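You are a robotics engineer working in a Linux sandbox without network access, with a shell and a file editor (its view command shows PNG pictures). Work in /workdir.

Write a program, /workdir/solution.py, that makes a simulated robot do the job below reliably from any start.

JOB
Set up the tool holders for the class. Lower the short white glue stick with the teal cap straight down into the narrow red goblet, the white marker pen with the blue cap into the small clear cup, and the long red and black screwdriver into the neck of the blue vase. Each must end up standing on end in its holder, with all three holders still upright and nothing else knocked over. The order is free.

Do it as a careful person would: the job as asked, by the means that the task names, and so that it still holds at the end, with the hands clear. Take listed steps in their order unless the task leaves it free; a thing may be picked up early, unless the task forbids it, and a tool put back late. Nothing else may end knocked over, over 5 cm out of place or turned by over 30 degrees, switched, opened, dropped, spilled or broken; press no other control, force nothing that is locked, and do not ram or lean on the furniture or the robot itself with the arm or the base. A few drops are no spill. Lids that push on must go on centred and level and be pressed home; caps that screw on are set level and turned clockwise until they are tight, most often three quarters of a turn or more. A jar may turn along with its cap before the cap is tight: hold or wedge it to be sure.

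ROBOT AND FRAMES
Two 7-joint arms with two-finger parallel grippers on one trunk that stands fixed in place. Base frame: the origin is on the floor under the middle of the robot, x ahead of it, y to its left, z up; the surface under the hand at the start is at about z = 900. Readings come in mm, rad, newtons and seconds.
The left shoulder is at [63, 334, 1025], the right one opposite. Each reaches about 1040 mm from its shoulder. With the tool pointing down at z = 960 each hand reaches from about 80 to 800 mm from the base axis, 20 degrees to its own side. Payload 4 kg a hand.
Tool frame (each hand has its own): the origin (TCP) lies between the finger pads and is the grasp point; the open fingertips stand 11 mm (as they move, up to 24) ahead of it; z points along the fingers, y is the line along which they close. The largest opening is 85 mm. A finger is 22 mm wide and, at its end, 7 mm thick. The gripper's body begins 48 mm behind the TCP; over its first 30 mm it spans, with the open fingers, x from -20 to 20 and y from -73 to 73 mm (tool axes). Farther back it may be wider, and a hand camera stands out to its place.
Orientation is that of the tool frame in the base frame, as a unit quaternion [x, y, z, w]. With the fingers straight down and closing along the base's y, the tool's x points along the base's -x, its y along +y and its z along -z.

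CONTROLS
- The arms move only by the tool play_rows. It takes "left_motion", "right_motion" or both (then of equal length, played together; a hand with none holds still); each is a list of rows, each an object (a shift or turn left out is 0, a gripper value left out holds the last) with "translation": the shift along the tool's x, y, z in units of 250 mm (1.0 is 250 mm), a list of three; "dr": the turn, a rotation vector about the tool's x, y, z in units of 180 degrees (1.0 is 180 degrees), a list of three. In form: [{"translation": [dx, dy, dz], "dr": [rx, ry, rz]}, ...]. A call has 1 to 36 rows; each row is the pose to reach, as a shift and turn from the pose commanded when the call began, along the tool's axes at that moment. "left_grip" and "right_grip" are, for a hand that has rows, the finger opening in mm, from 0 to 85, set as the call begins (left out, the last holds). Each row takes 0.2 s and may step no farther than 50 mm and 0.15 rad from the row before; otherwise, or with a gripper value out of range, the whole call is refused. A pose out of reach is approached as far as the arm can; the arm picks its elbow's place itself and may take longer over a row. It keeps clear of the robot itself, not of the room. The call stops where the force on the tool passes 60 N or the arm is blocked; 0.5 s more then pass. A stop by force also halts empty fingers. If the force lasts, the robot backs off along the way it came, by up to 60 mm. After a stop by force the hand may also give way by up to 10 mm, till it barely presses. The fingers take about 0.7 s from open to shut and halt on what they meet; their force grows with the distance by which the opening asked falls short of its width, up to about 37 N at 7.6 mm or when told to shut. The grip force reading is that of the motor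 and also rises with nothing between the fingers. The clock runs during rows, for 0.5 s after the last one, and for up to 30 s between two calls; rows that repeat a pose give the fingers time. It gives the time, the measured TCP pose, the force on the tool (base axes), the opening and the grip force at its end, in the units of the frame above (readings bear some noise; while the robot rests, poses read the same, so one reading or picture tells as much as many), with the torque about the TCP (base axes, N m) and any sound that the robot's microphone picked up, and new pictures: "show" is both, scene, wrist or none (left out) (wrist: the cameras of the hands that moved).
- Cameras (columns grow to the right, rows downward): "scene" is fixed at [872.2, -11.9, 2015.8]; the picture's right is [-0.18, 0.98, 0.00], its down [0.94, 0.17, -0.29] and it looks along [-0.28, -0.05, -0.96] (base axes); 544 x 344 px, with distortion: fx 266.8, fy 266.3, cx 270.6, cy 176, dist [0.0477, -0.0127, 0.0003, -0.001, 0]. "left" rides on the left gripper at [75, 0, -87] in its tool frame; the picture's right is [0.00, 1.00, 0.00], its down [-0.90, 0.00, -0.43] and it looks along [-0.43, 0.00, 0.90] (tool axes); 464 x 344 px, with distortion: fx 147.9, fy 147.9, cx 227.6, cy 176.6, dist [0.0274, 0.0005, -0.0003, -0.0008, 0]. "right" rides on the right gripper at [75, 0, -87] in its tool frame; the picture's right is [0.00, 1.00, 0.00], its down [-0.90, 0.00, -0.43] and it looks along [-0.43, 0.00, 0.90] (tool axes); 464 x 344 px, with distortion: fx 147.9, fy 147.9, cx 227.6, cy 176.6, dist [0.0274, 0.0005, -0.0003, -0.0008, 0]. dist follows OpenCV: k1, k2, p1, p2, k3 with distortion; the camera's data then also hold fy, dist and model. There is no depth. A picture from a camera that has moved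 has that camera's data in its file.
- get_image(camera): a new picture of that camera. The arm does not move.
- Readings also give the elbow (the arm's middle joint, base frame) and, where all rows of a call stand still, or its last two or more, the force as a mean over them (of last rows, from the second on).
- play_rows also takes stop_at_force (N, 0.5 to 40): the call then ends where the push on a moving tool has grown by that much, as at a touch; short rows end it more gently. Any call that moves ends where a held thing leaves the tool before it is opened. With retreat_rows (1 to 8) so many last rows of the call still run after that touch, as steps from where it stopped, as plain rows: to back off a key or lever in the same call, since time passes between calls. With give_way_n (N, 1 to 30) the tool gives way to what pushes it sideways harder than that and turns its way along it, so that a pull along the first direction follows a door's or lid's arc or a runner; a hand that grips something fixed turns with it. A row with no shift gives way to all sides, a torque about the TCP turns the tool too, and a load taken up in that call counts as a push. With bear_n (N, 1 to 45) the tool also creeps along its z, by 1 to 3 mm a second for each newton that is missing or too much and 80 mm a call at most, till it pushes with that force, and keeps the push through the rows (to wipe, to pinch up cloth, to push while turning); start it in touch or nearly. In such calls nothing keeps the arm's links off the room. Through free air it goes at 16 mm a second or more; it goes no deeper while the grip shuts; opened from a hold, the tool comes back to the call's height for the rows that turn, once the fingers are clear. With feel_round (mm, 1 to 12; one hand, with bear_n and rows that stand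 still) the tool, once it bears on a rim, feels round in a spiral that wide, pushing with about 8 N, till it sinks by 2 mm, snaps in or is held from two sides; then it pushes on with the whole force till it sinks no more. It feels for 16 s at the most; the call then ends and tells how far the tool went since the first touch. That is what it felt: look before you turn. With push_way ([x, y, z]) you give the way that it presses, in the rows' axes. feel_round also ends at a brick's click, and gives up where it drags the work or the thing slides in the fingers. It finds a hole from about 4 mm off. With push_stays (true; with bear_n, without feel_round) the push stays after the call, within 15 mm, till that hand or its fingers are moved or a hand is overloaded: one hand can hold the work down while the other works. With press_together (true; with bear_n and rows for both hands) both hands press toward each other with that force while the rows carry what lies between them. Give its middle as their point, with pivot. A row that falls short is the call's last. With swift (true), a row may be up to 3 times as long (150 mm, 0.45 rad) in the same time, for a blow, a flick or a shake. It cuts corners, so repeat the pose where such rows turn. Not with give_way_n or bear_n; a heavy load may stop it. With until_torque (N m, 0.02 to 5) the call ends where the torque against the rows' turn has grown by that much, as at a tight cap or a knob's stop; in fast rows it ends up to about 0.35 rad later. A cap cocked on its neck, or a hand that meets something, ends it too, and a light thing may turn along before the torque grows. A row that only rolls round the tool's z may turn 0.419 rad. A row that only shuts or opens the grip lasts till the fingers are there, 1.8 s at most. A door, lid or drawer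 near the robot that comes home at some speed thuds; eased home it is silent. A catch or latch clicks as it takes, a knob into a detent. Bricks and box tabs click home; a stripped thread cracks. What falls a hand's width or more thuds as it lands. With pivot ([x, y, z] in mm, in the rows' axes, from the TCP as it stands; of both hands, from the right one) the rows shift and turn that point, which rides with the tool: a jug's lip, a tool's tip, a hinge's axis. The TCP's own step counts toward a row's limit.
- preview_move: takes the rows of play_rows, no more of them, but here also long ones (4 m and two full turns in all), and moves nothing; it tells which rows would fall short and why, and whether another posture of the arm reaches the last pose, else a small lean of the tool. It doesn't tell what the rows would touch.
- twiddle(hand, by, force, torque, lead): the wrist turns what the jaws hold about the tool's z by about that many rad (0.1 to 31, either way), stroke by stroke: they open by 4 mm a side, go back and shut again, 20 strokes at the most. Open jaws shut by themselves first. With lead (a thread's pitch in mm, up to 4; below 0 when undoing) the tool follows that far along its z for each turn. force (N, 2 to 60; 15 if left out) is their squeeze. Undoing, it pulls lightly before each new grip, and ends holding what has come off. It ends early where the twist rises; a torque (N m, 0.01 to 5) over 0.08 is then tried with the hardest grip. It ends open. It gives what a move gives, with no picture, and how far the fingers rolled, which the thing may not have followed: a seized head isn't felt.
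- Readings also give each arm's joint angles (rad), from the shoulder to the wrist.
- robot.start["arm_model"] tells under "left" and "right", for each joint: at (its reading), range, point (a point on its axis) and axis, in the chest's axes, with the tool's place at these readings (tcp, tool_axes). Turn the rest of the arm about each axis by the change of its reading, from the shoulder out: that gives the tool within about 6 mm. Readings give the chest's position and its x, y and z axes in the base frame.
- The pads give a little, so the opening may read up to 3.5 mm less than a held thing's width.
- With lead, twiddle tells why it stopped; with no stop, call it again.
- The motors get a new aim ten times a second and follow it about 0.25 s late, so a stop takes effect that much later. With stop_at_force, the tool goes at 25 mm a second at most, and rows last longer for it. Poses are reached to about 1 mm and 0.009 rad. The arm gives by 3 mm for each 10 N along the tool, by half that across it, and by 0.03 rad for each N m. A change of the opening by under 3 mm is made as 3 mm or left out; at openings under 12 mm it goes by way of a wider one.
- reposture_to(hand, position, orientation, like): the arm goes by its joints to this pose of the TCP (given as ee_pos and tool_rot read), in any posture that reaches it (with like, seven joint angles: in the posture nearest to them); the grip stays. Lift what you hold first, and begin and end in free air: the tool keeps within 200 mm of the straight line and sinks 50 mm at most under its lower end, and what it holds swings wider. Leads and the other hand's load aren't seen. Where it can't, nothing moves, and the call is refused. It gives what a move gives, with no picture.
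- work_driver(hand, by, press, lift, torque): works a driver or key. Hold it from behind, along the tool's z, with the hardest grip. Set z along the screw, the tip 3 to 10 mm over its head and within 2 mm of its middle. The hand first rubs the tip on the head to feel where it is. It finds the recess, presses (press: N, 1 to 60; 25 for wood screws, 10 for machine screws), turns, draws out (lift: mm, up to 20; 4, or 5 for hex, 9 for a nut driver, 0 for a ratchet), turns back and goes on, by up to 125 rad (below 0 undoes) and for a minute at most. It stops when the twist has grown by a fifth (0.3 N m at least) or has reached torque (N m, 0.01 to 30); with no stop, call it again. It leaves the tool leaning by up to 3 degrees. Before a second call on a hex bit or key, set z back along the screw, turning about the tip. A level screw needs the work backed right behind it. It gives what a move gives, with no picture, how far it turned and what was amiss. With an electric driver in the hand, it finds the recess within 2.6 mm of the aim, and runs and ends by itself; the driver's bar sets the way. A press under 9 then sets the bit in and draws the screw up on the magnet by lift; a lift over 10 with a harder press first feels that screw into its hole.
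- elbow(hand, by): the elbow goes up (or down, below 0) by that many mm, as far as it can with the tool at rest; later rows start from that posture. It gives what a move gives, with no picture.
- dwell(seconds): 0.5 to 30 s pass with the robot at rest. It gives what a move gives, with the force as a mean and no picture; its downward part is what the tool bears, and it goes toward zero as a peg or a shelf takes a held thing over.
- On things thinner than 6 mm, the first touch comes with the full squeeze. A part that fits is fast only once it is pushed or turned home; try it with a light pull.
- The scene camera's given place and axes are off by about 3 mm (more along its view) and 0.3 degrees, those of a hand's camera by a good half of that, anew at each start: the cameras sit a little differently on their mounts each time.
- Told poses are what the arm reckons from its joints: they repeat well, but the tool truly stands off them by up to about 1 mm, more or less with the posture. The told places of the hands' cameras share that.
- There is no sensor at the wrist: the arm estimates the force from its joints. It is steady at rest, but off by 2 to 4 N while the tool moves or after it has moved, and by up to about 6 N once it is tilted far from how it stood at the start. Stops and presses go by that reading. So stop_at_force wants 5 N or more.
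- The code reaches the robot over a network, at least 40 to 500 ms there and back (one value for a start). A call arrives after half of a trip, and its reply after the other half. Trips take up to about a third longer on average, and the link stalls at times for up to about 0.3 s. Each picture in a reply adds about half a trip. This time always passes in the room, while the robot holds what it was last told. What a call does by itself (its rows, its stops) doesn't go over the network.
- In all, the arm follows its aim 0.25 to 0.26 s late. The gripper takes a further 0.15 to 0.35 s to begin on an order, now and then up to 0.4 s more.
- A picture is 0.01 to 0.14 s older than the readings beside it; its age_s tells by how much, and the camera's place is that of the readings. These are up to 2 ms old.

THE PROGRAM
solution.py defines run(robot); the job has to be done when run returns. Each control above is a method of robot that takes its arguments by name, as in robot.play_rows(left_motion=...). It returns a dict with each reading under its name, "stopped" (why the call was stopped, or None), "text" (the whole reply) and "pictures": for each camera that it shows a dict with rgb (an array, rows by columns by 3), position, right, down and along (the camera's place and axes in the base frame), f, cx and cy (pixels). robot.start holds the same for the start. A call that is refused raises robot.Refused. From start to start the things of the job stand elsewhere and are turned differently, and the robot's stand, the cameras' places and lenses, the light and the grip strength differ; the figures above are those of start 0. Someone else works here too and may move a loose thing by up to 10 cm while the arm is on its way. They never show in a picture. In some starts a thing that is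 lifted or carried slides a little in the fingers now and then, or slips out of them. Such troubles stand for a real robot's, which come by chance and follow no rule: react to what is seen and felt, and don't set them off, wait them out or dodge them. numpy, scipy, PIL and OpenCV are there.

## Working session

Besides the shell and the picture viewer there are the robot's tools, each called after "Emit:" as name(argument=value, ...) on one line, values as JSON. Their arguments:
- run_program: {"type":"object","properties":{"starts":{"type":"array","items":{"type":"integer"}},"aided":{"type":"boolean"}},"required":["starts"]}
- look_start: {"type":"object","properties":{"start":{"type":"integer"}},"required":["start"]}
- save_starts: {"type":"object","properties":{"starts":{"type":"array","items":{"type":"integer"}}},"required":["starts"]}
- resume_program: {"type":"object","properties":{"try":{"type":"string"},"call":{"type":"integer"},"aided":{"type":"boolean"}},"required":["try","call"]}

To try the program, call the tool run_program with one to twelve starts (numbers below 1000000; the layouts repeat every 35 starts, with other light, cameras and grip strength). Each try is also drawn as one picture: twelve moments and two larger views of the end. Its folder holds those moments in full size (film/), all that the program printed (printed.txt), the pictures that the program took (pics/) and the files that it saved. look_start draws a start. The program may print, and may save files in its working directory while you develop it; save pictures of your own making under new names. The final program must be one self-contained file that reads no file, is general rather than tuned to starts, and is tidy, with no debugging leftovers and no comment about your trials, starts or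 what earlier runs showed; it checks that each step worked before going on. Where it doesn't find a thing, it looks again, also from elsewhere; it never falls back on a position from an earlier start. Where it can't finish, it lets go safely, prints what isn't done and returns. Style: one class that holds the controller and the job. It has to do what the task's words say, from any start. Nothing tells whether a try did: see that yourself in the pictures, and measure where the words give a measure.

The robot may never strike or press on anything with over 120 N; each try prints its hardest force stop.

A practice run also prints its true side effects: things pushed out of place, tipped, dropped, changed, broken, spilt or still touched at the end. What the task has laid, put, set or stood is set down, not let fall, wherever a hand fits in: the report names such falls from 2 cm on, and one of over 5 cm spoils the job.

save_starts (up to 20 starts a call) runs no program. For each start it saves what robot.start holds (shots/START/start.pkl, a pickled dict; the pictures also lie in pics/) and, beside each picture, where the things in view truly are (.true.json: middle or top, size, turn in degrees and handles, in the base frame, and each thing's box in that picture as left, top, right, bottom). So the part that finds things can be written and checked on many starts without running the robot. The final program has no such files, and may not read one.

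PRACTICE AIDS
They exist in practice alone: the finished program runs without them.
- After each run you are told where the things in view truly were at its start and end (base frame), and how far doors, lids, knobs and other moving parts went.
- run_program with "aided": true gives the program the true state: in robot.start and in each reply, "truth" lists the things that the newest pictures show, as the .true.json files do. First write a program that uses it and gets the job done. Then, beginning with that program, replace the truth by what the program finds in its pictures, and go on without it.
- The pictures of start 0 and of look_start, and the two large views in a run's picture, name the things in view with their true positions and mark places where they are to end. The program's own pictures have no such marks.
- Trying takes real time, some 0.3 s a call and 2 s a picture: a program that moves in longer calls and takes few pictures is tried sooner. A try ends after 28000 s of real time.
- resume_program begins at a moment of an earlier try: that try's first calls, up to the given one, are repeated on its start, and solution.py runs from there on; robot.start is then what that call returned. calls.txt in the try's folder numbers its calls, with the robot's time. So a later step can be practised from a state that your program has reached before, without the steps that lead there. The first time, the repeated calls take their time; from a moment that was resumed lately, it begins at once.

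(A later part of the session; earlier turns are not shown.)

View /workdir/chk1048.png

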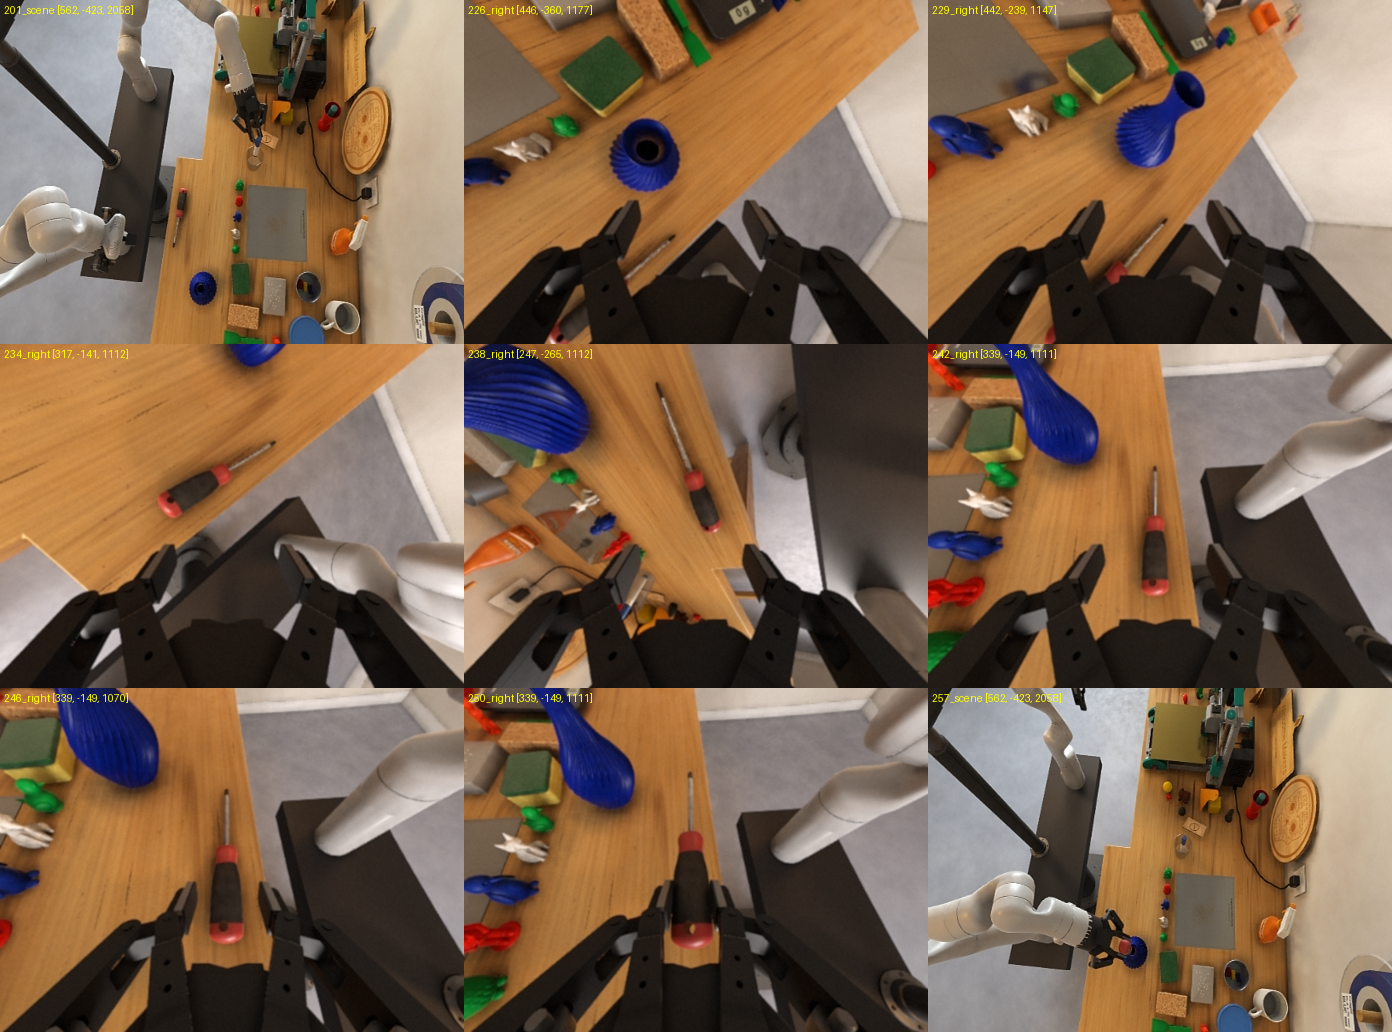

